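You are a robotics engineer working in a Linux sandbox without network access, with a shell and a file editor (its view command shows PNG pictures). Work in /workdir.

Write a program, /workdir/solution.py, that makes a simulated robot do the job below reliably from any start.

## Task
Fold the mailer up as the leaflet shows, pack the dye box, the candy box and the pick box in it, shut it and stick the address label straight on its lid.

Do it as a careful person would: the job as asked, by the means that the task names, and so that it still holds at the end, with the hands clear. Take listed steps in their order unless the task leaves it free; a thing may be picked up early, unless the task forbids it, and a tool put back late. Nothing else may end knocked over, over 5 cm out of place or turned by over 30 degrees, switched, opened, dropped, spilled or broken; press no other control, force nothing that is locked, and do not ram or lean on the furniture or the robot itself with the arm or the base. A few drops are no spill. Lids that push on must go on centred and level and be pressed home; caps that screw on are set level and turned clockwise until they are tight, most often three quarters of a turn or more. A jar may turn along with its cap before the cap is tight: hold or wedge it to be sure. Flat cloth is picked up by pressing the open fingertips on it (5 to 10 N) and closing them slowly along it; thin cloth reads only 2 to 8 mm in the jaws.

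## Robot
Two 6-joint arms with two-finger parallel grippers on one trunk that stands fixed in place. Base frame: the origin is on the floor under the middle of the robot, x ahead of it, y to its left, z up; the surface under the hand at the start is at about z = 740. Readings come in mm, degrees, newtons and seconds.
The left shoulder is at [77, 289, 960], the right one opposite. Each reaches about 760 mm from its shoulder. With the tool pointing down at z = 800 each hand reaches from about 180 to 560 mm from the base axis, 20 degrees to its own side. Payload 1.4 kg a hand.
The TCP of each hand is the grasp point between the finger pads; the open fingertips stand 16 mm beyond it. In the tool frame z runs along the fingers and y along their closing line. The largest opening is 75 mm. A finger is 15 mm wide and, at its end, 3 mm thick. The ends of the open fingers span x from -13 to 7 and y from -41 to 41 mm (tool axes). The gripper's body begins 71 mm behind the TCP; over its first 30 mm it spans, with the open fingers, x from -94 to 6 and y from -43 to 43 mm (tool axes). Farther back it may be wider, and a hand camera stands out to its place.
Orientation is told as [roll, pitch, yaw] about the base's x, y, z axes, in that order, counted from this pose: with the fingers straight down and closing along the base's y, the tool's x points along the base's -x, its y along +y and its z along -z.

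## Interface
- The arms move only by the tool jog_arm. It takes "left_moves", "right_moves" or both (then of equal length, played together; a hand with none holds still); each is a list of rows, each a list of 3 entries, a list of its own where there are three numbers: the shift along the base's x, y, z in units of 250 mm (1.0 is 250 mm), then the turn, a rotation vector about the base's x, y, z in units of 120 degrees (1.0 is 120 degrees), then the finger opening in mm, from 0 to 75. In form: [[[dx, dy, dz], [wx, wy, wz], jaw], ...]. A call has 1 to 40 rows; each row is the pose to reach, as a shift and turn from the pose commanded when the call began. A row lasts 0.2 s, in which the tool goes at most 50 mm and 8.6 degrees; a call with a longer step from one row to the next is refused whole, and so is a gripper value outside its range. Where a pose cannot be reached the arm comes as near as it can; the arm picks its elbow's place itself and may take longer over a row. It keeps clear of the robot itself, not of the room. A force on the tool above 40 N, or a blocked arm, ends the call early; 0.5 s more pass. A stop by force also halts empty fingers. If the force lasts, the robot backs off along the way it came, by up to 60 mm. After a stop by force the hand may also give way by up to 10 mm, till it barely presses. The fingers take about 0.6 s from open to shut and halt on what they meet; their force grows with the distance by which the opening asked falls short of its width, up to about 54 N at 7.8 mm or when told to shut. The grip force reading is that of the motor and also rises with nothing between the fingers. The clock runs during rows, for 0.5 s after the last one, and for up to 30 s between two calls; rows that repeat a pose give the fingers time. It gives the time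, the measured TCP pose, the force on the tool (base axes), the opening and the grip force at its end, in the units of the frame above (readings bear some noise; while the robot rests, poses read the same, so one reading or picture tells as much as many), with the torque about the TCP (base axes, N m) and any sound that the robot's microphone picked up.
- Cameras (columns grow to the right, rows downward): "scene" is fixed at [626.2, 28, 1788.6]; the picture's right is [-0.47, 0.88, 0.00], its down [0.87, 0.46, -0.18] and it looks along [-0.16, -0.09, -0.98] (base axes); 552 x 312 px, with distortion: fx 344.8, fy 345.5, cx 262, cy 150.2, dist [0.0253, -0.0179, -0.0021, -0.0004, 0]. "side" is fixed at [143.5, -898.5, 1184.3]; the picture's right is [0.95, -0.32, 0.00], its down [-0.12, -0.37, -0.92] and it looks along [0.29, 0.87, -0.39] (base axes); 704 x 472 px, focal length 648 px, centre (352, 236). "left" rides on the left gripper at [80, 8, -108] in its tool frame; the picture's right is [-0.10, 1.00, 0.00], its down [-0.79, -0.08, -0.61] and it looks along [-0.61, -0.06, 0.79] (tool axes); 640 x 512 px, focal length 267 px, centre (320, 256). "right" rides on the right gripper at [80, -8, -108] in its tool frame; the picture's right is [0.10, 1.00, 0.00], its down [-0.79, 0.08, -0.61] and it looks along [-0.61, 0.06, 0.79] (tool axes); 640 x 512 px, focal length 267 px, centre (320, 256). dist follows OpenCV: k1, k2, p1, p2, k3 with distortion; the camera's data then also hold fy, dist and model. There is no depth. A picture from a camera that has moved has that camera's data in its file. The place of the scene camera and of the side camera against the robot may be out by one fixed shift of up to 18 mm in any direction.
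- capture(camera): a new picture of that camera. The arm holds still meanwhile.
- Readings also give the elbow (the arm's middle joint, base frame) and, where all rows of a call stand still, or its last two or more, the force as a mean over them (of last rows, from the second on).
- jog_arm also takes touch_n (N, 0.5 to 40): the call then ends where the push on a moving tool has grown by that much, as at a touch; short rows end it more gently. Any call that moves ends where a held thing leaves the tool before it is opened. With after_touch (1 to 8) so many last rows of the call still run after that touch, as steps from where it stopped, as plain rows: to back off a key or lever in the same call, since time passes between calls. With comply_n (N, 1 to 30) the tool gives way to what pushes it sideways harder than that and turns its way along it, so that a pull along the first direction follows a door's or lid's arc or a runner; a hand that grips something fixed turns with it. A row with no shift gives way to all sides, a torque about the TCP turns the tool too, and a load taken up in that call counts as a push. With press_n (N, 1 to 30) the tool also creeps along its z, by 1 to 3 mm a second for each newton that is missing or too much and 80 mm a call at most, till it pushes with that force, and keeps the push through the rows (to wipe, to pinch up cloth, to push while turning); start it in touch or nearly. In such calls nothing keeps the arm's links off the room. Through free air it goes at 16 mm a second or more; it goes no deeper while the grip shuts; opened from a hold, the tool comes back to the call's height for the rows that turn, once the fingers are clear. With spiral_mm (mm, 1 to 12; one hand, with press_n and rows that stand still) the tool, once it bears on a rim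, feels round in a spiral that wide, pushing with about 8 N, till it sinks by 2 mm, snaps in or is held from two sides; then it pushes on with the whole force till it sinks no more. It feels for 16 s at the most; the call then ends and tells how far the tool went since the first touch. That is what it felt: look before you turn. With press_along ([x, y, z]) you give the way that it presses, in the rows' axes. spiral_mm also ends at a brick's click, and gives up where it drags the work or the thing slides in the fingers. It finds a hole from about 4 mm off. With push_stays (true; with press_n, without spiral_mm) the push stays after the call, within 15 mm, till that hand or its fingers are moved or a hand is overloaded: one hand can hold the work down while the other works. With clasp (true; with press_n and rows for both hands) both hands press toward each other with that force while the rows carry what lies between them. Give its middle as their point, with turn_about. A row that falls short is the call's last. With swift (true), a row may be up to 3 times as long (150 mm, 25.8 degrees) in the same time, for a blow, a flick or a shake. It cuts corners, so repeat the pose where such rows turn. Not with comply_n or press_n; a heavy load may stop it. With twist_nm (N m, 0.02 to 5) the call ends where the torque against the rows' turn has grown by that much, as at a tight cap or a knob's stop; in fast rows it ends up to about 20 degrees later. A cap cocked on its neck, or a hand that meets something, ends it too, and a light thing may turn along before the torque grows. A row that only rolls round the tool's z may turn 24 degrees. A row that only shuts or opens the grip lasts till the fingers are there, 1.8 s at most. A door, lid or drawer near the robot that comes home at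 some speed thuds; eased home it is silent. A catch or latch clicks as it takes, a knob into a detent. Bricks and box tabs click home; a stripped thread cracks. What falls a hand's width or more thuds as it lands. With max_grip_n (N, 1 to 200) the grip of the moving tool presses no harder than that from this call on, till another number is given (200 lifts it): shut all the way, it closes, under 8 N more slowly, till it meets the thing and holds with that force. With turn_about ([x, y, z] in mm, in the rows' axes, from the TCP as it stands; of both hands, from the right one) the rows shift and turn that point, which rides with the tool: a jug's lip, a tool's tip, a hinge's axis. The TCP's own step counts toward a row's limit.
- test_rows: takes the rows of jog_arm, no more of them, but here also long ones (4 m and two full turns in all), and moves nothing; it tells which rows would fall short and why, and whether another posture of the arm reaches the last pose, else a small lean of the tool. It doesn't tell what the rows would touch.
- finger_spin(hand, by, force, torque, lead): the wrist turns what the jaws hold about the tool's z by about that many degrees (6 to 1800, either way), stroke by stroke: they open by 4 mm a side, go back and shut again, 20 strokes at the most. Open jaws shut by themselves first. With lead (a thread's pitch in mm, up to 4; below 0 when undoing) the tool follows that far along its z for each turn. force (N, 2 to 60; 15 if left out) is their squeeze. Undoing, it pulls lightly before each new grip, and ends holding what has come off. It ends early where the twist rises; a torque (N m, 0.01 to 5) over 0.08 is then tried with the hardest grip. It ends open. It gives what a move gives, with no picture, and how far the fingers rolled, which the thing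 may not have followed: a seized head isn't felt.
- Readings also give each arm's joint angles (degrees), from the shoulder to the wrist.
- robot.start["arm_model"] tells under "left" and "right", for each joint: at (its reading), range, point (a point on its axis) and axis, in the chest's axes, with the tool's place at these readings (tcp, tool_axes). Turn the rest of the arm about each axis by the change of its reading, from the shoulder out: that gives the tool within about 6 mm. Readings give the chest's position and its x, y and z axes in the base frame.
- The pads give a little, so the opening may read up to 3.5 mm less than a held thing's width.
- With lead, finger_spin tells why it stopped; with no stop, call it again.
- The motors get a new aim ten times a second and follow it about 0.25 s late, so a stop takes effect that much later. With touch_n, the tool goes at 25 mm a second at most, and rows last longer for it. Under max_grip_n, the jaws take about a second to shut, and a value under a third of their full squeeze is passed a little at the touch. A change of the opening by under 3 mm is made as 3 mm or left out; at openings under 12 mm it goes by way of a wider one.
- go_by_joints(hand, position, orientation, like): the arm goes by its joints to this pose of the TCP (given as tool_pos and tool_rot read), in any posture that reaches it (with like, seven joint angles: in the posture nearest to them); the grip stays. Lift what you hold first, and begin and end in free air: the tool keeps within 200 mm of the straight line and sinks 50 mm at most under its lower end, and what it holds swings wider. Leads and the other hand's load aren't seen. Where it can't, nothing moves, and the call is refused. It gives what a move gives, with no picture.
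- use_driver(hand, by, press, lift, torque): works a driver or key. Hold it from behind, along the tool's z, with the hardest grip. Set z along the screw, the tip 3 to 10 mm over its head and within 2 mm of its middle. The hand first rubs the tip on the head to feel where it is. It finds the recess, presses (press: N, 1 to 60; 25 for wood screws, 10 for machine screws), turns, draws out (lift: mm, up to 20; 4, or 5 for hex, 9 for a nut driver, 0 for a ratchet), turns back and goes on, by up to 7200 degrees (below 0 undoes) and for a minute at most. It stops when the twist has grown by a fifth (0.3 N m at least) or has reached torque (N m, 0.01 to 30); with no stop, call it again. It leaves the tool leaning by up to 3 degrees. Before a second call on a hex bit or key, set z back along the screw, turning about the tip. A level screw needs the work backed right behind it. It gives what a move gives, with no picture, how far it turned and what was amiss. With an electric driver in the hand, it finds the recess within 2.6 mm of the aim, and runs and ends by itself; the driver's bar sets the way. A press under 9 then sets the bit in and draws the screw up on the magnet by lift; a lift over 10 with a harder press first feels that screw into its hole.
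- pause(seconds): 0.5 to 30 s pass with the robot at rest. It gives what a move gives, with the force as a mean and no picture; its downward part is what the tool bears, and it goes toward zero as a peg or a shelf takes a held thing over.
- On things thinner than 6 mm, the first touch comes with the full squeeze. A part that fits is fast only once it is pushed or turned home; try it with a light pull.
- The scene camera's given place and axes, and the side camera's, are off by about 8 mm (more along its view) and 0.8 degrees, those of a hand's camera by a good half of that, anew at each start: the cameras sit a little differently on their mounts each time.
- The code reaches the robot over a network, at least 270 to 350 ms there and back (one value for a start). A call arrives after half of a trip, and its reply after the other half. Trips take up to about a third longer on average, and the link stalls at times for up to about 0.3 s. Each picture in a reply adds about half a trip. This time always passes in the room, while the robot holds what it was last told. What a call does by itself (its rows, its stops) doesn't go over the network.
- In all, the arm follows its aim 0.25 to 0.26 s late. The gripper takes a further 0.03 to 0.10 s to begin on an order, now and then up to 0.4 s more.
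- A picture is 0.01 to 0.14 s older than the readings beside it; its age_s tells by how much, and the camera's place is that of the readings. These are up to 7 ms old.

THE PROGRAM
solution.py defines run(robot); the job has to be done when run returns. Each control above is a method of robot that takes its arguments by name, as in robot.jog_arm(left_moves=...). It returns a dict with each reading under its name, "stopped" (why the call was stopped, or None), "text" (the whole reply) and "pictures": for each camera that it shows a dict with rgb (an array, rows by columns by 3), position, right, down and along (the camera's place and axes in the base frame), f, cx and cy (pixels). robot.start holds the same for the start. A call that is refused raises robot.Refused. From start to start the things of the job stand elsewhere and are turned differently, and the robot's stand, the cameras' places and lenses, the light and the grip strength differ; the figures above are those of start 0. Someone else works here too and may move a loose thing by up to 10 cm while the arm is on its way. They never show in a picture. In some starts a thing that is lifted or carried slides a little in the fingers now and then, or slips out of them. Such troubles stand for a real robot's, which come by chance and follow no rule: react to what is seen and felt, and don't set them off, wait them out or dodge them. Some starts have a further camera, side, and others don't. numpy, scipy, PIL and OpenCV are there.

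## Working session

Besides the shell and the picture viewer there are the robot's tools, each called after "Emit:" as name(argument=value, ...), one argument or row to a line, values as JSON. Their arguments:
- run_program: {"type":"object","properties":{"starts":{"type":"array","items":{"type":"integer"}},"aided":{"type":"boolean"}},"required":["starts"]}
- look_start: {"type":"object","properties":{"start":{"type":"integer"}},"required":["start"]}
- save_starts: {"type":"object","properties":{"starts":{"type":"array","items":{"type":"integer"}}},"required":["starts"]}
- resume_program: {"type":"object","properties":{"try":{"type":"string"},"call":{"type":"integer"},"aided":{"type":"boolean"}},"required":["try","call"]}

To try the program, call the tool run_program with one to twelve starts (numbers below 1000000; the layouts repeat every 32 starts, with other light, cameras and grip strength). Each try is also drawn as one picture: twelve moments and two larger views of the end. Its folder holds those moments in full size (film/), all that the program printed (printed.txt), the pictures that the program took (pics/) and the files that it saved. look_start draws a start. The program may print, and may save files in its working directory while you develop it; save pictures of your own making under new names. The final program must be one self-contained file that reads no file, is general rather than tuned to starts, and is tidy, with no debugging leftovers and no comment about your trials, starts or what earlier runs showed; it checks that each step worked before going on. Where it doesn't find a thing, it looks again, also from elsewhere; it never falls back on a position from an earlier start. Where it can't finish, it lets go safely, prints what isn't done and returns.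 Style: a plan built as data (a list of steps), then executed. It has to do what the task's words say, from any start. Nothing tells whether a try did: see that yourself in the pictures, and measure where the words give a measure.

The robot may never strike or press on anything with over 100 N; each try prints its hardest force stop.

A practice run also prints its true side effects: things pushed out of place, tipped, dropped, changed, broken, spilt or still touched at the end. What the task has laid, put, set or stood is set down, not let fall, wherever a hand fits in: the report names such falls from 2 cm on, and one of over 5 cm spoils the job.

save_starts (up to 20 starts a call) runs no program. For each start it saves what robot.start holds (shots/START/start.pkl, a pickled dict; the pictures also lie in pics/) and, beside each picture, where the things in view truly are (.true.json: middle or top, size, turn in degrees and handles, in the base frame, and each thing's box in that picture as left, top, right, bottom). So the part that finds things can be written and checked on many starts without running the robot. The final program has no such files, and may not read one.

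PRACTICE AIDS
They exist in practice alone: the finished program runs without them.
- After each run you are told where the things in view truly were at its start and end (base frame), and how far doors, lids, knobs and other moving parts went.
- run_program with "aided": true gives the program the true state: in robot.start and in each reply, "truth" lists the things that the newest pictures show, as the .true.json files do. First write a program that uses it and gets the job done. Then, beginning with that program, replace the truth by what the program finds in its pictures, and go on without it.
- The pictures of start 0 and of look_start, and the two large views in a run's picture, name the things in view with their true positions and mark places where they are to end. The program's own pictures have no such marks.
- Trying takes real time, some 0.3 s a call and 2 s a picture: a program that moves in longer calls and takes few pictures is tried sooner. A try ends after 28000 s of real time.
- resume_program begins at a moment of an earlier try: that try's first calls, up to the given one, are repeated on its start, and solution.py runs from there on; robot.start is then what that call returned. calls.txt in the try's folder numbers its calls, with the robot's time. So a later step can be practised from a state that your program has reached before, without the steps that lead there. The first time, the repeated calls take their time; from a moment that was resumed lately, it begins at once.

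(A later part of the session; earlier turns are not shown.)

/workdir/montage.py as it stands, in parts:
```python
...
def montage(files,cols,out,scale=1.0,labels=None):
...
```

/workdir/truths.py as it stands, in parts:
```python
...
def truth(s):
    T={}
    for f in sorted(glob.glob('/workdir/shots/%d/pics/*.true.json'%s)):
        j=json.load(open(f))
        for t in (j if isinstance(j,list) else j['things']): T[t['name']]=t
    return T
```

```bash
cd /workdir; cat ops5.py ops4.py cl.py geo.py | cut -c1-260; grep -n "def move_box" -A22 ops*.py | cut -c1-240 | head -60
```

```text
from ops4 import *
DOWN=[0,0,-1]
def swing(d,h,W,ts,N,**k):
    off=d.cmd[h][0]-W(ts[0])[0];off[:2]=0
    return d.go(**{h:[(W(t)[0]+off,*W(t)[1:]) for t in ts[1:]]},w=25,v=60,press_n=N,press_along=DOWN,**k)
def leave(d,h,jaw=24,by=90):
    d.go(**{h:(None,None,jaw)},hold=3);d.go(**{h:(d.cmd[h][0]-by*d.cmd[h][1][:,2],)},v=150,hold=1);d.anchor(h)
def over(d,h,key,W,top=147,N=12):
    t0=now(d,key);go=lambda W,**k:d.go(**{h:W},**k)
    go([W(90,30,140),W(t0,30,90)]);go(W(t0,30),v=80,hold=1);go(W(t0),hold=4,max_grip_n=200)
    swing(d,h,W,np.linspace(t0,top,9),N,hold=6);brief(d,'top',h)
    swing(d,h,W,np.linspace(top,82,6),N*.6);leave(d,h);see(d)
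def front_over(d,h,u=70,out=35):
    def W(t,j=0,r=26): return wp(d,h,A(u+(r-26)*np.tan(rad(out))*.6,-59,1.4)+Rx(90-t)@A(0,0,r),Rx(90-t)@Ry(out)@Rz(90)@BASE_R,j)
    over(d,h,'front wall',W,N=14)
def ear_over(d,h,back=20):
    def W(t,j=0,r=22): return wp(d,h,A(100,88-(r-22)*np.tan(rad(back))*.6,1.4)+Ry(90-t)@A(0,0,r),Ry(90-t)@Rx(back)@BASE_R,j)
    over(d,h,h+' back ear',W,top=144,N=8)
def front_ear(d,h,top=140,z=28,r=44):
    t=now(d,'front wall')
    def W(e,r=r,z=z):
        q=A(100,-59,1.4)+Rx(90-t)@A(r*cs(e)[0]+7*cs(e)[1],r*cs(e)[1]-7*cs(e)[0],z)
        return wp(d,h,q,Ry(5)@Rz(-50)@BASE_R,0)
    go=lambda W,**k:d.go(**{h:W},**k)
    go([W(-25,50,120),W(-25,50,z+10)]);go([W(e) for e in np.linspace(-10,top,11)],v=50,hold=5);brief(d,'ear',h)
    go([W(e) for e in(110,85,60)]+[W(55,50,120)],v=90,hold=1);see(d)
def back_wall(d,h,l0,t1,a=34,b=22,keep=False,N=10):
    t0=now(d,'back wall');e0=now(d,h+' back ear')
    def W(t,j=0,b=b):
        e=e0+(90-e0)*min(1,(t-t0)/30)
        return wp(d,h,A(0,59,1.4)+Rx(t)@A(100+b*cs(e)[0],a,b*cs(e)[1]),Rx(t)@Ry(90-e)@Rx(l0-t0)@BASE_R,j)
    go=lambda W,**k:d.go(**{h:W},**k)
    p=W(t0,30);go([(p[0]-k*p[1][:,2],*p[1:]) for k in(110,55)]);go(p,v=80,hold=1);go(W(t0),hold=4,max_grip_n=200);brief(d,'pinch',h)
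    swing(d,h,W,np.linspace(t0,t1,9),N,hold=5,**({'push_stays':True} if keep else {}));brief(d,'up',h)
    if keep: return
    swing(d,h,W,np.linspace(t1,.64*(t1-20),5),N*.6);leave(d,h,by=70);see(d)
def away(d,h): d.go(**{h:[(d.cmd[h][0]*A(1,1,0)+A(0,0,max(d.cmd[h][0][2],900)),),d.wv(h,330,-340*SGN[h],170,0,0)]})
def carry(d,h,x,y,yaw=-90,u=30):
    t0=now(d,'front wall');t1=max(t0,70)
    def W(t,j=0,r=30,dz=0): return wp(d,h,A(u,-59,1.4+dz)+Rx(90-t)@A(0,0,r),Rx(90-t)@Ry(10)@Rz(90)@BASE_R,j)
    go=lambda W,**k:d.go(**{h:W},**k)
    go([W(90,30,140),W(t0,30,90)]);go(W(t0,30),v=80,hold=1);go(W(t0),hold=4,max_grip_n=200);go(W(t0,dz=3))
    d.c,d.Q=A(x,y,741),Rz(yaw);go([W(t0,dz=3),W(t0)],v=80,w=20,hold=1);leave(d,h);see(d,'carried')
from ops3 import *
FRONT=site(1,69.5,3,(0,1,0),lambda r,z,a:(75,-59-r,z,90,8,-a));FRONT.k=lambda h:'front wall';FRONT.g=11;FRONT.N=22
EAR=site(-1,53.5,9,(-1,0,0),lambda r,z,a:(100+r,88,z,0,-a,12));EAR.k=lambda h:h+' back ear';EAR.g=5.5;EAR.N=18
SIDE_=site(-1,67.2,4.5,(-1,0,0),lambda r,z,a:(180.1+r,0,z,0,-a,5));SIDE_.k=lambda h:h+' inner wall';SIDE_.g=7;SIDE_.N=18
def stroke(d,h,at,top,last,b=3):
    a0=now(d,at.k(h));N=at.N;span=at.L*cs(a0)[0];r0=-min(9,at.gap+(at.L-span)*.6);J=min(75,span-r0+7)
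    def W(a,j,N=0,fp=1,jc=None,z=2.8,r=r0):
        p,R,_=d.wf(h,(*at(r,z,a),j,at.f),np.array(at.push)*N*.2*(fp>0)+A(0,0,-N),fp*at.f);return p,R,j if jc is None else jc
    go=lambda W,**k:d.go(**{h:W},**k);jaw=lambda:d.last[h+'_opening'];flat=a0<6
    if not flat: b=1.5
    go([W(-b,J,z=80),W(-b,J,z=16)],hold=1)
    z=1.8+d.settle(h,lambda dz:W(-b,J,N,1-flat,z=1.8+dz),N)
    jc=at.L-15 if flat else 0
    j=span-r0;go(W(-b,j,N,1-flat,jc,z),hold=8,max_grip_n=at.g*(1.6 if a0>30 else 1));brief(d,'sq',h);j=jaw()
    if j>span-8:
        go([W(a,j,N,1,jc,z) for a in np.linspace(-b,top,9)],w=20,hold=1);brief(d,'tu',h);j=jaw()
        if flat or j>at.L*.6:
            go(W(top,min(75,j+12),N*.3,1,None,z),hold=2,max_grip_n=200);go(W(top*.6,75,0,z=35));go(W(0,75,0,z=90));see(d);return False
    elif flat: go((None,None,J),hold=2,max_grip_n=200);d.up(h,70);see(d);return False
    go(W(0,3,8,1,0,z+1,-1.4),hold=4,max_grip_n=200);brief(d,'pinch',h)
    go([W(a,3,N*.6,1,0,z+1+a/30,-1.4) for a in np.linspace(0,last,9)],w=20,hold=3);brief(d,'twist',h)
    go([W(a,3,2,1,0,z+2,-1.4) for a in np.linspace(last,-10,5)],w=40)
    go(W(-10,24,0,1,24,z+5,-10),hold=3);go(W(-5,24,0,1,24,z+90,5));see(d);return True
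def fold(d,h,at,goal,top,last,n=7):
    tilts=[3,4.2,1.8,5.4,.6,3,3]
    for k in range(n):
        if now(d,at.k(h))>goal: return
        stroke(d,h,at,top,last,tilts[k])
MIR=np.diag([-1.,1,1])
def wp(d,h,tip,R,jaw,F=(0,0,0),f=0,jc=None):
    """tip of finger f at tip with local orientation R (right-hand frame, mirrored for the left)"""
    tip=A(*tip);p=tip-R@A(0,-f*jaw/2,TIP);F=A(*F)
    if h=='left': p,tip,F,R=MIR@p,MIR@tip,MIR@F,MIR@R@np.diag([1,-1.,1])
    c=A(*d.c[:2],740);return (*to_cmd_f(h,c+d.Q@p,d.Q@R,d.off[h],d.Q@F,c+d.Q@tip),jaw if jc is None else jc)
def Rx(a): return rv([a,0,0])
def Ry(a): return rv([0,a,0])
def back_wall(d,h,top=50,a=30,b=16,keep=88):
    t0=now(d,'back wall');e=now(d,h+' back ear');l0=max(0,t0-36);t1=min(keep,t0+top-l0)
    def W(t,e,j,b=b,N=0):
        R=Rx(t)@Ry(90-e)@Rx(l0-t0)@BASE_R
        return wp(d,h,A(0,59,1.4)+Rx(t)@A(100+b*cs(e)[0],a,b*cs(e)[1]),R,j,(0,0,-N))
    go=lambda W,**k:d.go(**{h:W},**k)
    go([W(t0,e,34,100),W(t0,e,34,70)]);go(W(t0,e,34),v=80,hold=1);go(W(t0,e,0),hold=4,max_grip_n=200);brief(d,'pinch',h)
    go([W(t,e+(82-e)*min(1,(t-t0)/20),0,N=4+10*min(1,(t-t0)/20)) for t in np.linspace(t0,t1,8)],w=20,hold=2);brief(d,'up',h)
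    if t1>=keep: return True
    tr=max(t0,.64*(t1-15))
    go([W(t,75,0,N=3) for t in np.linspace(t1,tr,4)],w=30);go(W(tr,75,30),hold=3);go(W(tr,75,30,100));see(d)
def side_roll(d,h,v=-24,bk=14):
    def W(ph,de,r,L,j,F=0):
        H=A(103.3,1.4)+70*cs(ph);n=cs(ph+de-90);t=H+3.4*cs(ph+de/2)*2+(r-4)*cs(ph+de)+1.4*n
        return wp(d,h,(t[0],v,t[1]),Rx(bk)@Ry(L)@BASE_R,j,(-F*n[0],0,-F*n[1]),-1)
    T=lambda u,z,L,j,f=-1,F=(0,0,0):wp(d,h,(u,v,z),Rx(bk)@Ry(L)@BASE_R,j,F,f)
    go=lambda W,**k:d.go(**{h:W},**k)
    go([T(265,80,30,0),T(268,25,42,0)]);go(T(265,5,42,0),v=60,hold=2);brief(d,'low',h)
    go([T(232,5,42,0),W(12,20,50,42,0),W(30,28,52,42,0)],v=50,hold=1);brief(d,'a',h)
    go([W(45,40,55,40,0,2),W(60,60,55,40,60,3)],v=50,hold=1);brief(d,'b',h)
    go([W(70,75,55,40,70,3),W(78,90,55,38,68,4)],v=40,hold=1);brief(d,'c',h)
    go([W(88,108,55,20,66,4)],v=40,hold=1);brief(d,'d',h)
    go([W(90,135,55,8,50,5)],v=40,hold=1);brief(d,'e',h)
    go([W(90,160,52,3,28,6)],v=40,hold=1);brief(d,'f',h)
    r=go([T(95,20,0,0,-1)],v=40,hold=4);brief(d,'g',h);print([l for l in r['text'].split('\n') if 'click' in l or 'sound' in l])
    go(T(88,22,0,24),hold=3);go(T(88,120,0,24));see(d)
def back_wall(d,h,a=17,b=40,l0=-20,l1=45,end=90):
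    t0=now(d,'back wall');e0=now(d,h+' back ear')
    def W(t,j=0,N=0,b=b,e=None,dz=0):
        e=e0+(88-e0)*min(1,t/60) if e is None else e
        lean=l0+t if t<55 else l0+55+(l1-l0-55)*(t-55)/35
        R=Rx(t)@Ry(90-e)@Rx(lean-t)@BASE_R;c=A(0,59,1.4+dz)+Rx(t)@A(100+b*cs(e)[0],a,b*cs(e)[1])
        return wp(d,h,c+8*R[:,2],R,j,(0,0,-N))
    go=lambda W,**k:d.go(**{h:W},**k)
    go([W(0,34,b=120),W(0,34,b=80)]);go(W(0,34),v=80,hold=1);go(W(0),hold=4,max_grip_n=200);brief(d,'pinch',h)
    for t0,t1 in((0,30),(30,55),(55,75),(75,end)):
        go([W(t,N=np.interp(t,[0,30,55,90],[0,4,14,18])) for t in np.linspace(t0,t1,5)[1:]],w=20,v=40,hold=1);brief(d,'up%d'%t1,h)
    return W
def front_over(d,h,u=70,out=35,r=26,top=148,N=12,wait=0):
    t0=now(d,'front wall')
    def W(t,j=0,r=r,N=0,du=0):
        R=Rx(90-t)@Ry(out)@Rz(90)@BASE_R
        return wp(d,h,A(u+du,-59,1.4)+Rx(90-t)@A(0,0,r),R,j,(0,0,-N))
    go=lambda W,**k:d.go(**{h:W},**k)
    go([W(90,30,140,du=40),W(t0,30,90,du=35)]);go(W(t0,30),v=80,hold=1);go(W(t0),hold=4,max_grip_n=200);brief(d,'pinch',h)
    ts=np.linspace(t0,top,4)
    for a,b in zip(ts,ts[1:]):
        off=d.cmd[h][0]-W(a)[0];off[:2]=0
        go([(W(t)[0]+off,*W(t)[1:]) for t in np.linspace(a,b,4)[1:]],w=15,v=40,hold=2,press_n=N,press_along=[0,0,-1]);brief(d,'t%d F%s'%(b,d.force(h).round()),h)
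    if wait: d.r.pause(seconds=wait)
    go([W(t,N=4) for t in np.linspace(top-10,84,6)],w=30);go(W(84,24),hold=3);go(W(88,24,120,du=40));see(d)
from geo import *
from ops6 import Rx,Ry,BASE_R,cs,MIR,S_front,S_ear,S_side
def CL(tip,R,j,ang,c=(370,0),yaw=-90,f=0,h='right',lim=14,n=3,skip=(),ign=()):
    tip=A(*tip);p=tip-R@A(0,-f*j/2,16)
    if h=='left': p,R=MIR@p,MIR@R@np.diag([1,-1.,1])
    Q=Rz(yaw);c0=A(*c,740);p=c0+Q@p;R=Q@R
    G={k:v for k,v in arm_parts(h,p,R,j).items() if not k.startswith(ign) or not ign};M={k:v for k,v in mailer_parts(c0+A(0,0,1.4),Q,ang).items() if k not in skip}
    low=min((v[:,2].min()-740,k) for k,v in G.items() if k[0]!='f' or k[1]!='0')
    return 'm%d low %s%.0f %s %s'%(margin(h,p,R),low[1],low[0],clear(G,M,lim,n),clear({k:v for k,v in G.items() if k!='upper'},robot_parts(),25,1) or '')
"""offline clearance checker and drawing (development only)"""
from vis import *
from scipy.spatial import ConvexHull
import itertools
def box(x,y,z): return np.array(list(itertools.product(x,y,z)),float)
SEC=[(16,-5.5,2),(-6,-29,5.5),(-28,-56,14),(-44,-94,23),(-55,-94,24.5)]
def grip_parts(jaw):
    o={}
    for s in(1,-1):
        for i,(a,b) in enumerate(zip(SEC,SEC[1:])):
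            o['f%d%+d'%(i,s)]=np.vstack([box((x,6.5),(s*jaw/2,s*(jaw/2+t)),(z,)) for z,x,t in(a,b)])
    o['body']=box((-94,7),(-43,43),(-53,-81))
    c=np.radians(np.arange(0,360,45))
    o['motor']=np.array([(-44+30*np.cos(a),30*np.sin(a),z) for a in c for z in(-81,-205)])
    o['stick']=box((-15,80),(-6,6),(-119,-131));o['cam']=box((76,108),(-20,20),(-106,-140))
    return o
def capsule(a,b,r):
    d=(b-a)/np.linalg.norm(b-a);e=np.cross(d,[.3,.5,.8]);e/=np.linalg.norm(e);f=np.cross(d,e)
    c=np.radians(np.arange(0,360,45))
    return np.array([p+r*(np.cos(t)*e+np.sin(t)*f) for t in c for p in(a,b)]+[a-d*r*.7,b+d*r*.7])
def arm_parts(h,p,R,jaw):
    o={k:v@R.T+p for k,v in grip_parts(jaw).items()};q=ik(h,p,R)
    if q is not None:
        _,_,P,Ax=fk(h,q,True)
        o['upper']=capsule(P[1],P[2],48);o['fore']=capsule(P[2],P[3],38);o['wrist']=capsule(P[3],P[4],38)
    return o
def mailer_parts(c,Q,ang):
    o={}
    for k,(R,t) in frames(ang).items():
        o[k]=(np.array([(*a,z) for a in PANELS[k][3] for z in(-1.4,1.4)])@R.T+t)@Q.T+c
    return o
def gap(a,b):
    """distance between convex point sets, negative when they overlap"""
    ca,cb=a.mean(0),b.mean(0);far=np.linalg.norm(ca-cb)-np.linalg.norm(a-ca,axis=1).max()-np.linalg.norm(b-cb,axis=1).max()
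    if far>110: return far
    E=ConvexHull((a[:,None]-b[None]).reshape(-1,3),qhull_options='QJ').equations
    return E[:,3].max()
def clear(Aa,Bb,lim=10,n=4):
    o=sorted((round(gap(a,b)),k,l) for k,a in Aa.items() for l,b in Bb.items())
    seen=set();r=[]
    for g,k,l in o:
        if g<lim and l not in seen: seen.add(l);r.append('%s/%s %d'%(k,l,g))
    return r[:n]
def view(groups,c,az,el,s=1.,size=(460,420),z0=60):
    im=np.full((size[1],size[0],3),235,np.uint8)
    al=A(np.cos(np.radians(el))*np.cos(np.radians(az)),np.cos(np.radians(el))*np.sin(np.radians(az)),-np.sin(np.radians(el)))
    r=A(np.sin(np.radians(az)),-np.cos(np.radians(az)),0);dn=np.cross(al,r);zb=np.full(size[::-1],1e9)
    Y,X=np.mgrid[:size[1],:size[0]]
    for col,parts in groups:
        for k,P in parts.items():
            W=(P-c-A(0,0,z0))@np.array([r,dn,al]).T*s+A(size[0]/2,size[1]/2,0);H=ConvexHull(W,qhull_options='QJ')
            for tri,e in zip(H.simplices,H.equations):
                if e[2]>-.02: continue
                m=np.zeros(size[::-1],np.uint8);cv2.fillConvexPoly(m,W[tri,:2].round().astype(np.int32),1)
                i=np.nonzero(m);z=-(e[0]*i[1]+e[1]*i[0]+e[3])/e[2];ok=z<zb[i];i=(i[0][ok],i[1][ok]);zb[i]=z[ok]
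                im[i]=np.array(col)*(.6+.4*abs(e[:3]@A(.35,.55,.75)))
    return im
def robot_parts():
    o={'slab':box((-200,166),(-450,450),(795,855))}
    for s in(1,-1): o['col%+d'%s]=capsule(A(60,300*s,860),A(70,300*s,960),50)
    return o
ops.py:39:def move_box(d,h,name,to):
ops.py-40-    t=d.T[name];x,y,_=t['centre'];mid=-SGN[h]*-45;yaw=(t['yaw']-mid+90)%180-90+mid
ops.py-41-    d.go(**{h:[d.wv(h,x,y,80,yaw,74),d.wv(h,x,y,25,yaw,74)]},hold=1);d.go(**{h:d.wv(h,x,y,4,yaw,74)},v=60,hold=1)
ops.py-42-    d.go(**{h:(None,None,0)},hold=3,max_grip_n=20);d.say('grip',h)
ops.py-43-    d.go(**{h:[d.wv(h,x,y,50,yaw,0),d.wv(h,*to[:2],50,to[2],0)]});d.go(**{h:d.wv(h,*to[:2],3,to[2],0)},v=50,hold=1)
ops.py-44-    d.go(**{h:(None,None,74)},hold=2,max_grip_n=200);d.up(h,80);print(d.T[name])
ops.py-45-def ear_lift(d,h,sv,top=100):
ops.py-46-    at=lambda r,z:(100+r,sv*88,z);b=-8*(sv<0)
ops.py-47-    d.mv(h,(165,sv*88,110));lift(d,h,at,53.5,52,(0,0,b));push(d,h,at,53.5,top,(0,25,b))
ops.py-48-def ear_raise(d,h,sv,top,ear=62,r=45,n=30):
ops.py-49-    """pinch the standing ear and swing its wall up"""
ops.py-50-    e=rad(ear);u=100+n*np.cos(e);nn=n*np.sin(e);lean=90-ear
ops.py-51-    P=lambda a,j:(u,sv*(59+r*cs(a)[0]-nn*cs(a)[1]),1.4+r*cs(a)[1]+nn*cs(a)[0],0,lean,(-8-.3*a) if sv<0 else .5*a,j)
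ops.py-52-    p=P(0,44);d.mv(h,(u+25,p[1],100,*p[3:]),(u+12,*p[1:]),hold=1);d.say(' around',h)
ops.py-53-    d.mv(h,P(0,0),v=20,hold=4,max_grip_n=8);d.say(' pinched',h)
ops.py-54-    d.mv(h,*[P(a,0) for a in np.linspace(0,top,8)],v=30,hold=2);d.say(' raised',h)
ops.py-55-    return P(top,0)
ops.py-56-def front_stroke(d,h,u,top,out=0,N=20,b=3,g=14):
ops.py-57-    d.mv(h,(u,-130,60,90,out,b,75,-1),(u,-130,12,90,out,b,75,-1),hold=1)
ops.py-58-    def W(v0,a,N,fp,j=75,jj=75,dz=0):
ops.py-59-        p,R,_=d.wf(h,(u,v0,2.8+dz,90,out,-a,jj,1),(0,0,-N),fp);return p,R,j
ops.py-60-    dz=d.settle(h,lambda dz:W(-54,-b,N,0,dz=dz-1),N)-1
ops.py-61-    d.go(**{h:W(-56,-b,N,0,55,70,dz)},hold=5,max_grip_n=g);d.say2('squeezed',h)
```

```bash
cd /workdir; cat vis.py calfit.py rect.py truths.py montage.py ms.py; python3 -c "
import truths,json
t=truths.truth(28)
for k,v in t.items(): print(k,{a:b for a,b in v.items() if a not in('name','box')})
"
```

```text
from rect import *
from scipy.ndimage import map_coordinates
def mirror(p): return [(-u,v) for u,v in p[::-1]]
def sym(p): return p+mirror(p)
def flipv(p): return [(u,-v) for u,v in p[::-1]]
EAR=[(100,61.5),(149.5,61.5),(153.5,65.5),(153.5,110.5),(129,124),(100,126.5)]
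WING=[(92.5,131.5),(104.6,133.6),(114.7,138.6),(124.8,146.1),(134.9,156.2),(152.8,180.8),(152.8,214.5),(92.5,236.3)]
# name: parent, hinge point, hinge axis, outline (anticlockwise)
PANELS={'base':(None,(0,0),(1,0),sym([(103.3,-59),(103.3,59)])),
 'front':('base',(0,-59),(-1,0),[(0,-118.2),(7.3,-121.2),(10.3,-128.5),(100,-128.5),(100,-59),(-100,-59),(-100,-128.5),(-10.3,-128.5),(-7.3,-121.2)]),
 'back':('base',(0,59),(1,0),sym([(100,59),(100,129.2)])),
 'lid':('back',(0,129.2),(1,0),sym([(92.5,129.2),(92.5,243.6)])),
 'flap':('lid',(0,243.6),(1,0),sym([(88.7,243.6),(88.7,287),(86,296),(79,303.5),(70,306.6)]))}
for s,n in((1,'R'),(-1,'L')):
    f=(lambda p:p) if s>0 else mirror
    for k,par,u,poly in(('outer','base',103.3,[(103.3,-59.2),(173.3,-59.2),(173.3,59.2),(103.3,59.2)]),('top','outer'+n,173.3,[(173.3,-56),(180.1,-55.7),(180.1,55.7),(173.3,56)]),
        ('inner','top'+n,180.1,[(180.1,-55.7),(247.3,-53),(247.3,53),(180.1,55.7)]),('bear','back',100,EAR),('fear','front',100,flipv(EAR)),('wing','lid',92.5,WING)):
        PANELS[k+n]=(par,(s*u,0),(0,-s),f(poly))
TRUE={'front':'front wall','back':'back wall','lid':'lid','flap':'tuck flap'}
for n,w in(('R','right'),('L','left')):
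    for k,t in(('outer','outer wall'),('top','wall top'),('inner','inner wall'),('bear','back ear'),('fear','front ear'),('wing','lid wing')): TRUE[k+n]=w+' '+t
def frames(ang):
    F={}
    for k,(par,h,a,_) in PANELS.items():
        if par is None: F[k]=(np.eye(3),np.zeros(3));continue
        R,t=F[par];h=A(*h,0);r=rv(A(*a,0)*ang.get(k,0.));F[k]=(R@r,t+R@(h-r@h))
    return F
def inside(poly,P):
    poly=np.asarray(poly);a=poly;b=np.roll(poly,-1,0);x=P[:,0,None];y=P[:,1,None]
    with np.errstate(all='ignore'):
        return (((a[:,1]>y)!=(b[:,1]>y))&(x<(b[:,0]-a[:,0])*(y-a[:,1])/(b[:,1]-a[:,1])+a[:,0])).sum(1)%2==1
def edge_samples(step=5):
    S={}
    for k,(_,_,_,poly) in PANELS.items():
        p=np.array(poly,float);o=[]
        for a,b in zip(p,np.roll(p,-1,0)):
            L=np.linalg.norm(b-a);n=max(1,int(L/step));t=(b-a)/L
            for i in range(n): o.append([*(a+(b-a)*(i+.5)/n),*t])
        S[k]=np.array(o)
    return S
SAMPLES=edge_samples()
def covered(F,eye,X,skip=None):
    """is there card on the ray from eye through X (mailer frame)"""
    hit=np.zeros(len(X),bool);D=X-eye
    for k,(R,t) in F.items():
        e=(eye-t)@R;d=D@R
        with np.errstate(all='ignore'): s=-e[2]/d[:,2]
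        hit|=(s>0)&inside(PANELS[k][3],e[:2]+s[:,None]*d[:,:2])
    return hit
def redness(rgb):
    f=rgb.astype(np.float32);return f[...,0]-1.7*f[...,1]
def moved(p,x,pivot):
    """camera p after a turn x[3:] (degrees) about pivot and a shift x[:3]"""
    r=rv(x[3:]);q=dict(p);q['position']=pivot+r@(p['position']-pivot)+x[:3]
    for k in('right','down','along'): q[k]=r@p[k]
    return q
def silhouette(p,c,Q,ang,gap=4):
    F=frames(ang);eye=(p['position']-c)@Q;X=[];T=[];N=[];K=[];Lc=[]
    for k,(R,t) in F.items():
        s=SAMPLES[k];z=np.zeros((len(s),1));x=np.hstack([s[:,:2],z]);tg=np.hstack([s[:,2:],z])@R.T;w=x@R.T+t
        n=np.cross(tg,w-eye);n/=np.linalg.norm(n,axis=1)[:,None]
        n*=np.sign((n*(np.hstack([s[:,3:],-s[:,2:3],z])@R.T)).sum(1))[:,None]
        x[:,2]=1.4*np.sign(n@R[:,2])
        X.append(x@R.T+t);T.append(tg);N.append(n);K+=[k]*len(s);Lc.append(x)
    X,T,N,Lc=map(np.vstack,(X,T,N,Lc));K=np.array(K)
    ok=~covered(F,eye,X+N*1.)&~covered(F,eye,X+N*gap)&((X@Q.T+c-p['position'])@p['along']>40)
    return X[ok],N[ok],K[ok],Lc[ok]
def search(p,red,Xw,Nw,reach):
    a=project(p,Xw);n=project(p,Xw+Nw)-a;sc=np.linalg.norm(n,axis=1);n/=sc[:,None]
    ts=np.arange(-reach-3,reach+3.01,.5);pts=a[:,None]+n[:,None]*ts[None,:,None]
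    v=map_coordinates(red,[pts[...,1],pts[...,0]],order=1,cval=np.nan)
    g=map_coordinates(p['rgb'][...,1],[pts[...,1],pts[...,0]],order=1,output=np.float32)
    r=v+1.7*g
    i=np.arange(6,len(ts)-7)
    good=(v[:,i]>0)&(v[:,i+1]<=0)&(v[:,i-5]>.12*r[:,i-5]+4)&(v[:,i+6]<-.1*r[:,i+6]-4)&(r[:,i+6]>.5*r[:,i-5])
    cost=np.where(good,np.abs(ts[i]),1e9);j=cost.argmin(1);k=np.arange(len(a));ok=cost[k,j]<1e8;j=i[j]
    with np.errstate(all='ignore'): t=ts[j]+.5*v[k,j]/(v[k,j]-v[k,j+1])
    return ok,a+n*t[:,None],n
def fit_camera(p,c,Q,ang={},reaches=(25,14,8,4,3,2),prior=(15,15,15,5,5,5)):
    red=cv2.GaussianBlur(redness(p['rgb']),(0,0),.7);x=np.zeros(6);pv=p['position'];W=np.diag(1/np.array(prior,float)**2)
    for reach in reaches:
        q=moved(p,x,pv);X,N,K,_=silhouette(q,c,Q,ang);Xw=X@Q.T+c
        ok,m,n=search(q,red,Xw,N@Q.T,reach);Xw,m,n=Xw[ok],m[ok],n[ok]
        res=lambda x:((project(moved(p,x,pv),Xw)-m)*n).sum(1)
        for it in range(4):
            r=res(x);J=np.array([(res(x+e*.01)-r)/.01 for e in np.eye(6)]).T
            s=max(.6,reach/4);w=1/(1+(r/s)**2)/s**2/4
            H=J.T@(J*w[:,None]);x=x-np.linalg.solve(H+W,J.T@(w*r)+W@x)
    return moved(p,x,pv),x,H,res(x),m
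def draw(p,c,Q,ang={},im=None,col=(255,255,0),s=1):
    im=cv2.resize(p['rgb'][...,::-1],None,fx=s,fy=s,interpolation=cv2.INTER_CUBIC) if im is None else im
    for k,(R,t) in frames(ang).items():
        P=np.array([[*a,1.4] for a in PANELS[k][3]])@R.T+t;W=P@Q.T+c
        if ((W-p['position'])@p['along']).min()>10: cv2.polylines(im,[(((project(p,W)+.5)*s-.5)*16).astype(np.int32)],True,col,1,cv2.LINE_AA,4)
    return im
if __name__=='__main__':
    L=pickle.load(open('runs/006_start28/log.pkl','rb'));c,Q=A(398,-48,741.4),Rz(-91);O=[]
    for l in L:
        p=l['pic'];t0=time.time();q,x,H,r,m=fit_camera(p,c,Q);h=l['cam']
        s=''
        if h in HANDS:
            t=np.array(l['read'][h+'_tool_pos'])+16*rpy(l['read'][h+'_tool_rot'])[:,2];s=p['position']+rv(x[3:])@(t-p['position'])+x[:3]-t
            O.append((h,l['read'],p,q,x,H))
        print(h,x,len(r),'%.2f'%np.median(abs(r)),'tip',s,joints(l['read'],h).round() if h in HANDS else '')
    print(time.time()-t0);pickle.dump(O,open('v/fits.pkl','wb'))
from vis import *
from scipy.optimize import least_squares
O=pickle.load(open('v/fits.pkl','rb'))
def gtorque(h,q):
    p,R,P,Ax=fk(h,q,True)
    ms=[(1.2,(P[1]+P[2])/2,2),(1.0,(P[2]+P[3])/2,3),(.45,(P[3]+P[4])/2,4),(.4,P[4],5),(.7,P[4]+80*R[:,2],6)]
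    return np.array([sum(np.cross(c-P[i],A(0,0,-9.81*m))@Ax[i] for m,c,n in ms if i<n)/1000 for i in range(6)])
for h in HANDS:
  D=[o for o in O if o[0]==h][:9]
  for mode in(0,1,2):
    def res(z,show=False):
        out=[z[:3]/8,z[3:6]/.5,z[6:12]/2,z[12:15]/.3]
        for _,rd,p,q,x,H in D:
            t=np.array(rd[h+'_tool_pos']);R=rpy(rd[h+'_tool_rot']);q0=ik(h,t,R)
            dq=z[6:12]*(mode>0)
            if mode>1: dq=dq+np.r_[0,z[12:15],0,0]*gtorque(h,q0)
            t1,R1=fk(h,q0+dq)
            pos=t1+R1@(R.T@(p['position']-t)+z[:3]);Rc=R1@rv(z[3:6])@R.T
            e=np.r_[pos-p['position'],logR(Rc)]-x
            C=np.linalg.inv(H)+np.diag([.5,.5,.5,.1,.1,.1])**2
            out.append(np.linalg.cholesky(np.linalg.inv(C)).T@e)
            if show: print('    ',e,np.sqrt(np.diag(C)))
        return np.concatenate(out)
    r=least_squares(res,np.zeros(15));np.set_printoptions(precision=2)
    print(h,mode,'%.1f'%r.cost,r.x[:3],r.x[3:6],r.x[6:12],r.x[12:]);np.set_printoptions(precision=1)
  res(r.x,True)
from kin import *
import cv2
def camR(p): return np.array([p['right'],p['down'],p['along']],float)
def project(p,X):
    c=(np.asarray(X,float)-p['position'])@camR(p).T
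    x=c[...,0]/c[...,2];y=c[...,1]/c[...,2]
    if 'dist' in p:
        k1,k2,p1,p2,k3=p['dist'][:5];r=x*x+y*y;g=1+r*(k1+r*(k2+r*k3))
        x,y=x*g+2*p1*x*y+p2*(r+2*x*x),y*g+p1*(r+2*y*y)+2*p2*x*y
    return np.stack([p['f']*x+p['cx'],p.get('fy',p['f'])*y+p['cy']],-1)
def rectify(p,c,Q,u=(-280,280),v=(-160,340),s=1.,z=743):
    U,V=np.meshgrid(np.arange(u[0],u[1],1/s),np.arange(v[1],v[0],-1/s))
    X=np.stack([U,V,0*U],-1)@Q.T+[c[0],c[1],z]
    m=project(p,X).astype(np.float32)
    m[((X-p['position'])@p['along'])<=0]=-9
    return cv2.remap(p['rgb'][...,::-1],m[...,0],m[...,1],cv2.INTER_CUBIC)
if __name__=='__main__':
    from montage import montage
    L=pickle.load(open('runs/006_start28/log.pkl','rb'))
    ims=[rectify(l['pic'],A(398,-48,741),Rz(-91),s=.55) for l in L[:24]]
    montage(ims,6,'v/m.png')
import json,glob
def truth(s):
    T={}
    for f in sorted(glob.glob('/workdir/shots/%d/pics/*.true.json'%s)):
        j=json.load(open(f))
        for t in (j if isinstance(j,list) else j['things']): T[t['name']]=t
    return T
import sys,cv2,numpy as np
def montage(files,cols,out,scale=1.0,labels=None):
    ims=[cv2.imread(f) if isinstance(f,str) else f for f in files]
    ims=[cv2.resize(i,None,fx=scale,fy=scale,interpolation=cv2.INTER_AREA if scale<1 else cv2.INTER_CUBIC) for i in ims]
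    h=max(i.shape[0] for i in ims);w=max(i.shape[1] for i in ims)
    rows=(len(ims)+cols-1)//cols
    M=np.zeros((rows*h,cols*w,3),np.uint8)
    for k,i in enumerate(ims):
        r,c=divmod(k,cols);M[r*h:r*h+i.shape[0],c*w:c*w+i.shape[1]]=i
        l=labels[k] if labels else (files[k][-28:] if isinstance(files[k],str) else str(k))
        cv2.putText(M,l,(c*w+4,r*h+14),0,0.45,(0,255,255),1)
    cv2.imwrite(out,M)
if __name__=='__main__':
    montage(sys.argv[4:],int(sys.argv[2]),sys.argv[1],float(sys.argv[3]))
import sys,glob,cv2
from montage import montage
# ms.py run cols x0,y0,x1,y1 scale idx...   (indices into the side pictures of a run)
run=sorted(glob.glob('runs/%s_*'%sys.argv[1]))[0];F=sorted(glob.glob(run+'/pics/*_side.png'),key=lambda f:int(f.split('/')[-1].split('_')[0]))
x0,y0,x1,y1=map(int,sys.argv[3].split(','));idx=[int(i) for i in sys.argv[5:]] or range(len(F))
montage([cv2.imread(F[i])[y0:y1,x0:x1] for i in idx],int(sys.argv[2]),'v/m.png',float(sys.argv[4]),[str(i) for i in idx])
mailer {'centre': [398.0, -48.0, 741.0], 'size': [206.0, 118.0, 3.0], 'yaw': -91.0, 'tilt': 0, 'foot_top_z': [740.0, 743.0]}
dye box {'centre': [297.0, 176.0, 748.0], 'size': [85.0, 52.0, 16.0], 'yaw': -103.0, 'tilt': 0, 'foot_top_z': [740.0, 756.0]}
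mailer inside {'top': [402.0, -48.0, 743.0], 'size': [162.0, 91.0], 'yaw': -91.0}
candy box {'centre': [419.0, 259.0, 748.0], 'size': [80.0, 50.0, 16.0], 'yaw': -114.0, 'tilt': 0, 'foot_top_z': [740.0, 756.0]}
pick box {'centre': [312.0, -389.0, 748.0], 'size': [90.0, 45.0, 16.0], 'yaw': 175.0, 'tilt': 0, 'foot_top_z': [740.0, 756.0]}
address label {'centre': [557.0, -285.0, 815.0], 'size': [95.0, 95.0, 0.0], 'yaw': -121.0, 'tilt': 0, 'foot_top_z': [814.0, 816.0]}
mailer left front ear {'centre': [308.0, 79.0, 741.0], 'handles': [[312.0, 100.0, 741.0]], 'moves': 'turns', 'axis': [1.0, -0.02, 0.0], 'pivot': [305.0, 53.0, 741.0], 'now': -0.0, 'shut_open': [90.0, 0.0]}
mailer right front ear {'centre': [303.0, -173.0, 741.0], 'handles': [[307.0, -194.0, 741.0]], 'moves': 'turns', 'axis': [-1.0, 0.02, 0.0], 'pivot': [302.0, -147.0, 741.0], 'now': -0.0, 'shut_open': [90.0, 0.0]}
mailer right outer wall {'centre': [396.0, -187.0, 741.0], 'moves': 'turns', 'axis': [-1.0, 0.02, 0.0], 'pivot': [396.0, -152.0, 741.0], 'now': -0.0, 'shut_open': [90.0, 0.0]}
mailer right wall top {'centre': [395.0, -225.0, 741.0], 'moves': 'turns', 'axis': [-1.0, 0.02, 0.0], 'pivot': [395.0, -222.0, 741.0], 'now': 0.0, 'shut_open': [90.0, 0.0]}
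mailer left wall top {'centre': [401.0, 128.0, 741.0], 'moves': 'turns', 'axis': [1.0, -0.02, 0.0], 'pivot': [401.0, 125.0, 741.0], 'now': 0.0, 'shut_open': [90.0, 0.0]}
mailer left outer wall {'centre': [400.0, 90.0, 741.0], 'moves': 'turns', 'axis': [1.0, -0.02, 0.0], 'pivot': [400.0, 55.0, 741.0], 'now': -0.0, 'shut_open': [90.0, 0.0]}
mailer right inner wall {'centre': [395.0, -263.0, 741.0], 'handles': [[394.0, -290.0, 741.0]], 'moves': 'turns', 'axis': [-1.0, 0.02, 0.0], 'pivot': [395.0, -228.0, 741.0], 'now': 0.0, 'shut_open': [90.0, 0.0]}
mailer left inner wall {'centre': [402.0, 166.0, 741.0], 'handles': [[402.0, 193.0, 741.0]], 'moves': 'turns', 'axis': [1.0, -0.02, 0.0], 'pivot': [401.0, 132.0, 741.0], 'now': 0.0, 'shut_open': [90.0, 0.0]}
mailer right back ear {'centre': [489.0, -176.0, 741.0], 'handles': [[484.0, -197.0, 741.0]], 'moves': 'turns', 'axis': [-1.0, 0.02, 0.0], 'pivot': [491.0, -150.0, 741.0], 'now': 0.0, 'shut_open': [90.0, 0.0]}
mailer front wall {'centre': [304.0, -47.0, 741.0], 'moves': 'turns', 'axis': [0.02, 1.0, 0.0], 'pivot': [339.0, -47.0, 741.0], 'now': 0.0, 'shut_open': [90.0, 0.0]}
```

```bash
cd /workdir; python3 -c "
import truths,json
for s in range(32):
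    t=truths.truth(s);o='%2d '%s
    for k in('mailer','dye box','candy box','pick box','address label'):
        v=t.get(k);o+=' %s %s'%(k[:3],'%4d %4d %4d'%(*v['centre'][:2],v['yaw']) if v else '   -    -    -')
    print(o)
print(sorted(set(k for s in range(32) for k in truths.truth(s))))
"; python3 -c "
from montage import montage
montage(['shots/%d/pics/000_scene.png'%s for s in (0,1,2,5,12,14,19,28,31)],3,'v/m.png',0.8,[str(s) for s in (0,1,2,5,12,14,19,28,31)])"; cat tops.py; ls v | head -50
```

```text
 0  mai  522  -44   79 dye  301  245 -142 can  424  231   67 pic  357 -392   43 add  571 -367 -100
 1  mai  521  -17  122 dye  288   94  103 can  382  253 -131 pic  309 -342  108 add  439 -350 -115
 2  mai  328  -88 -100 dye  214  207 -166 can  497  121 -159 pic  346 -429    7 add  457 -404  -84
 3  mai  424  -26  -99 dye  614  205 -121 can  496  313 -177 pic  371 -345 -115 add  547 -272 -117
 4  mai  340  -74  -57 dye  239  252   -1 can  354  263    7 pic  340 -382   66 add  516 -380  -90
 5  mai  392 -123 -113 dye  354  125   36 can  649  111  -82 pic  461 -430   54 add  598 -422  -88
 6  mai  320  -88 -102 dye  570  247  -51 can  506  139   84 pic  473 -372  -20 add  575 -322  -87
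 7  mai  313  -97  -90 dye  461  221  178 can  470   99  -95 pic  462 -398 -116 add  569 -409  -86
 8  mai  321  -42 -112 dye  275  214    9 can  523  136   75 pic  423 -359  168 add  535 -357 -112
 9  mai  363 -172  -86 dye  545   92 -158 can  645   35 -104 pic  450 -480   39 add  625 -429  -97
10  mai  358  -62  -99 dye  394  256  -81 can  494  225    2 pic  413 -400   53 add  598 -321 -117
11  mai  370 -152  -73 dye  285  148  -68 can  459  101 -118 pic  292 -436    4 add  571 -407  -78
12  mai  309  -67 -104 dye  260  243   75 can  500  174  101 pic  354 -398  -79 add  518 -306  -90
13  mai  318  -29 -107 dye  301  263   -6 can  534  268  -99 pic  375 -296 -152 add  583 -328  -71
14  mai  476 -186   14 dye  282   76  -79 can  692   82  125 pic  341 -442   95 add  537 -398  -88
15  mai  478 -156 -108 dye  541  154 -116 can  685  100   16 pic  513 -445  111 add  698 -420  -94
16  mai  433 -197  -97 dye  414  159 -140 can  656  110  -68 pic  399 -512  164 add  681 -429  -86
17  mai  417  -70  -64 dye  339  260 -129 can  452  275  -16 pic  337 -327 -145 add  631 -251  -73
18  mai  354  -52  -74 dye  370  246  -12 can  491  242 -127 pic  468 -352  160 add  573 -320  -86
19  mai  275  -99  -71 dye  326  264   16 can  488  242 -106 pic  222 -395  -68 add  420 -352  -98
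20  mai  370  -91 -109 dye  326  147  -26 can  590   70 -169 pic  384 -417 -176 add  651 -428  -86
21  mai  451  -50 -105 dye  407  215 -179 can  524  254  -17 pic  507 -326   22 add  652 -317  -74
22  mai  423 -106 -106 dye  630  135  164 can  529  224   15 pic  443 -392 -120 add  698 -410  -89
23  mai  373 -153 -113 dye  385  154    4 can  627  125  -72 pic  483 -460  -81 add  632 -425 -118
24  mai  379  -37 -121 dye  259  203  169 can  372  237  -92 pic  290 -337  -31 add  485 -357 -103
25  mai  381  -57  -88 dye  292  290   80 can  541  200   72 pic  265 -307   70 add  562 -318  -86
26  mai  371  -60 -111 dye  516  242  -37 can  326  183    8 pic  283 -394  111 add  616 -345 -111
27  mai  320 -134  -99 dye  214  136  129 can  519   64 -149 pic  203 -453   71 add  449 -407 -101
28  mai  398  -48  -91 dye  297  176 -103 can  419  259 -114 pic  312 -389  175 add  557 -285 -121
29  mai  331  -44  -89 dye  292  270 -143 can  452  290  154 pic  266 -345   47 add  457 -257  -96
30  mai  432   31  -89 dye  293  299 -114 can  564  330   77 pic  403 -301  -86 add  575 -278  -76
31  mai  339  -15  -75 dye  251  311 -152 can  364  309  137 pic  271 -282  162 add  481 -283  -83
['address label', 'candy box', 'dye box', 'fresh egg', 'label feeder', 'mailer', 'mailer back wall', 'mailer front wall', 'mailer inside', 'mailer left back ear', 'mailer left front ear', 'mailer left inner wall', 'mailer left lid wing', 'mailer left outer wall', 'mailer left wall top', 'mailer lid', 'mailer right back ear', 'mailer right front ear', 'mailer right inner wall', 'mailer right lid wing', 'mailer right outer wall', 'mailer right wall top', 'mailer tuck flap', 'pick box', 'pulp tray', 'rack handle', 'water beaker']
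from vis import *
from montage import montage
import sys
ims=[]
S=range(int(sys.argv[1]),int(sys.argv[2]))
for s in S:
    d=pickle.load(open(f'shots/{s}/start.pkl','rb'));p=d['pictures']['scene']
    T={}
    for c in('scene','side','left','right'):
        f=f'shots/{s}/pics/000_{c}.true.json'
        if os.path.exists(f):
            for t in json.load(open(f))['things']: T[t['name']]=t
    k=.36
    im=rectify(p,A(0,0,0),Rz(-90),u=(-520,620),v=(100,900),s=k,z=742)
    px=lambda X:(int((-X[1]+520)*k),int((900-X[0])*k))
    m=T['mailer'];c=A(*m['centre']);Q=Rz(m['yaw'])
    for n,(_,_,_,poly) in PANELS.items(): cv2.polylines(im,[np.array([px(c+Q@A(*a,0)) for a in poly])],True,(0,255,255),1)
    for n,sz in(('dye box',(85,52)),('candy box',(80,50)),('pick box',(90,45)),('address label',(95,95))):
        if n in T:
            t=T[n];cv2.polylines(im,[np.array([px(A(*t['centre'])+Rz(t['yaw'])@A(a*sz[0]/2,b*sz[1]/2,0)) for a,b in((1,1),(1,-1),(-1,-1),(-1,1))])],True,(255,255,0),1)
    cv2.drawMarker(im,px((400,0)),(255,255,255),cv2.MARKER_CROSS,12)
    ims.append(im)
montage(ims,4,'v/m.png',labels=[str(s) for s in S])
blank.png
fits.pkl
fits2.pkl
l.png
m.png
m1.png
m2.png
scan1.py
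scan2.py
t.py
t1.py
t2.py
```

View /workdir/v/m.png

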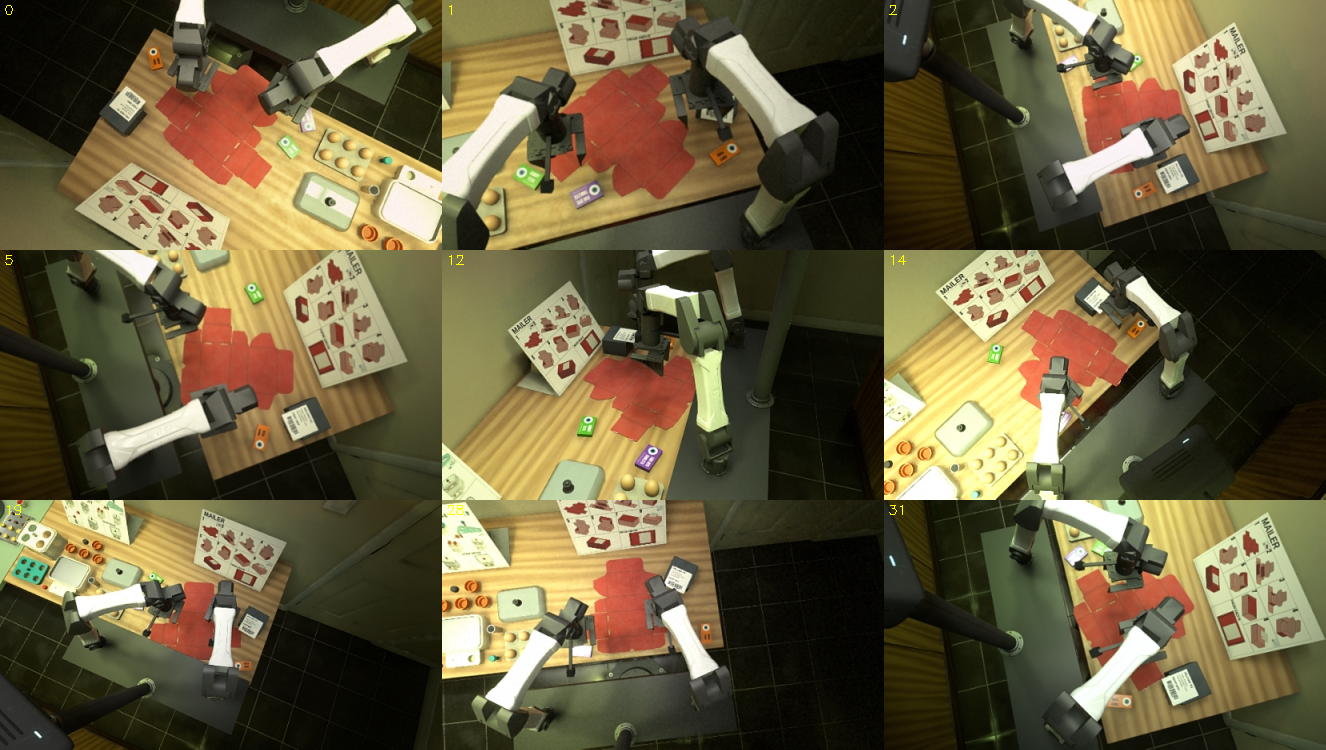

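```bash
cd /workdir; cat survey.py; python3 - <<'E'
import pickle,numpy as np,truths
print({tuple(np.round(pickle.load(open(f'shots/{s}/start.pkl','rb'))['chest position'])) for s in range(32)})
print({tuple(truths.truth(s)['mailer']['foot_top_z']) for s in range(32)})
d=pickle.load(open('shots/3/start.pkl','rb'));print([k for k in d]);print({k:(v if k!='rgb' else v.shape) for k,v in d['pictures']['left'].items()})
for s in range(32):
    d=pickle.load(open(f'shots/{s}/start.pkl','rb'));print({c[:2]:(p['rgb'].shape[:2],round(p['f'])) for c,p in d['pictures'].items() if c in('left','scene')},end=' ') if s<8 else 0
for s in range(32):
    t=truths.truth(s)
    for k in ('label feeder','pulp tray','water beaker','rack handle'):
        if k in t and s<12: print(s,k,t[k].get('centre'),t[k].get('size'))
E
for r in 068 089 092 093; do ls runs/${r}_start28/pics | sed 's/.*_//' | sort | uniq -c | tr '\n' ' '; echo; done; grep -n "def see" -A3 ops*.py | head; grep -n "def hold" -A3 ops*.py|head
```

```text
import json,glob,pickle,numpy as np
for s in range(32):
    T={}
    for f in glob.glob(f'shots/{s}/pics/*.true.json'):
        for t in json.load(open(f))['things']: T[t['name']]=t
    d=pickle.load(open(f'shots/{s}/start.pkl','rb'))
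    print(s,list(d['pictures']),len(T), d['left_tool_pos'],d['right_tool_pos'],d['chest position'])
    for n in ['mailer','mailer inside','dye box','candy box','pick box','address label']:
        t=T.get(n)
        if t: print('    ',n,t.get('centre',t.get('top')),t['size'],t['yaw'])
        else: print('    ',n,'none')
    print('    ', {k[7:]:t['centre'] for k,t in T.items() if k in('mailer lid','mailer tuck flap')})
{(np.float64(0.0), np.float64(0.0), np.float64(960.0))}
{(740.0, 743.0)}
['stopped', 'text', 'time', 'left_tool_pos', 'left_tool_rot', 'left_contact_force', 'left_ft_torque', 'left_opening', 'left_gripper_force', 'left_joint angles', 'left_elbow', 'right_tool_pos', 'right_tool_rot', 'right_contact_force', 'right_ft_torque', 'right_opening', 'right_gripper_force', 'right_joint angles', 'right_elbow', 'chest position', 'chest axes', 'pictures', 'arm_model']
{'position': array([ 234.4,  124.3, 1063.1]), 'right': array([ 0.1045,  0.9944, -0.0091]), 'down': array([ 0.7842, -0.0768,  0.6158]), 'along': array([ 0.6117, -0.0716, -0.7879]), 'f': 267.3, 'cx': 320.0, 'cy': 256.0, 'age_s': 0.042, 'rgb': (512, 640, 3)}
{'sc': ((312, 552), 345), 'le': ((512, 640), 267)} {'sc': ((312, 552), 405), 'le': ((512, 640), 267)} {'sc': ((312, 552), 304), 'le': ((512, 640), 267)} {'sc': ((312, 552), 351), 'le': ((512, 640), 267)} {'sc': ((312, 552), 305), 'le': ((512, 640), 267)} {'sc': ((312, 552), 335), 'le': ((512, 640), 267)} {'sc': ((312, 552), 305), 'le': ((512, 640), 267)} {'sc': ((312, 552), 395), 'le': ((512, 640), 267)} 7 pulp tray [304.0, 368.0, 749.0] [184.0, 132.0, 18.0]
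7 water beaker [382.0, 488.0, 773.0] [34.0, 32.0, 66.0]
7 rack handle [257.0, 505.0, 762.0] [28.0, 28.0, 44.0]
9 rack handle [307.0, 455.0, 762.0] [28.0, 28.0, 44.0]
     23 scene.json      23 scene.png      29 side.json      29 side.png 
      1 scene.json       1 scene.png       6 side.json       6 side.png 
      5 scene.json       5 scene.png      10 side.json      10 side.png 
      4 scene.json       4 scene.png       9 side.json       9 side.png 
ops2.py:3:def see(d,tag=''):
ops2.py-4-    d.cap('side');a=d.angles();d.cap('scene');d.look()
ops2.py-5-    o={k:t['now'] for k,t in d.T.items() if 'now' in t and abs(t['now'])>2}
ops2.py-6-    m=d.T['mailer'];print('  >',tag,'t=%.0f M%s %s t%s'%(d.last['time'],m['centre'][:2],m['yaw'],m['tilt']),' '.join(sorted(''.join(w[0] for w in k.split()[1:]).upper()+('w' if 'wing' in k else '')+'=%.0f'%x for k,x in o.items())))
ops.py:22:def hold_base(d,h,v=38): d.hold(h,122,v,0,-1.5,0,70,n=16);d.say('hold',h)
ops.py-23-def front_lift(d):
ops.py-24-    d.mv('right',(160,-100,160,60));d.mv('left',(60,45,150,90,20))
ops.py-25-    d.hold('left',-15,45,90,20,0,0,n=18);d.cap('side');d.look()
--
ops2.py:41:def hold(d,h,u=62,v=-10,N=18,o=(0,0,0,70)):
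ops2.py-42-    W=lambda z,N:d.wf(h,(u,v,z,*o,0),(0,0,-N),0)
ops2.py-43-    d.go(**{h:[W(110,0),W(16,0)]},hold=1);d.settle(h,lambda dz:W(2+dz,N),N);d.cap('side');d.look()
ops2.py-44-def sweep(d,h,W,v=40,hold=3): d.mv(h,*W,v=v,hold=hold)
```

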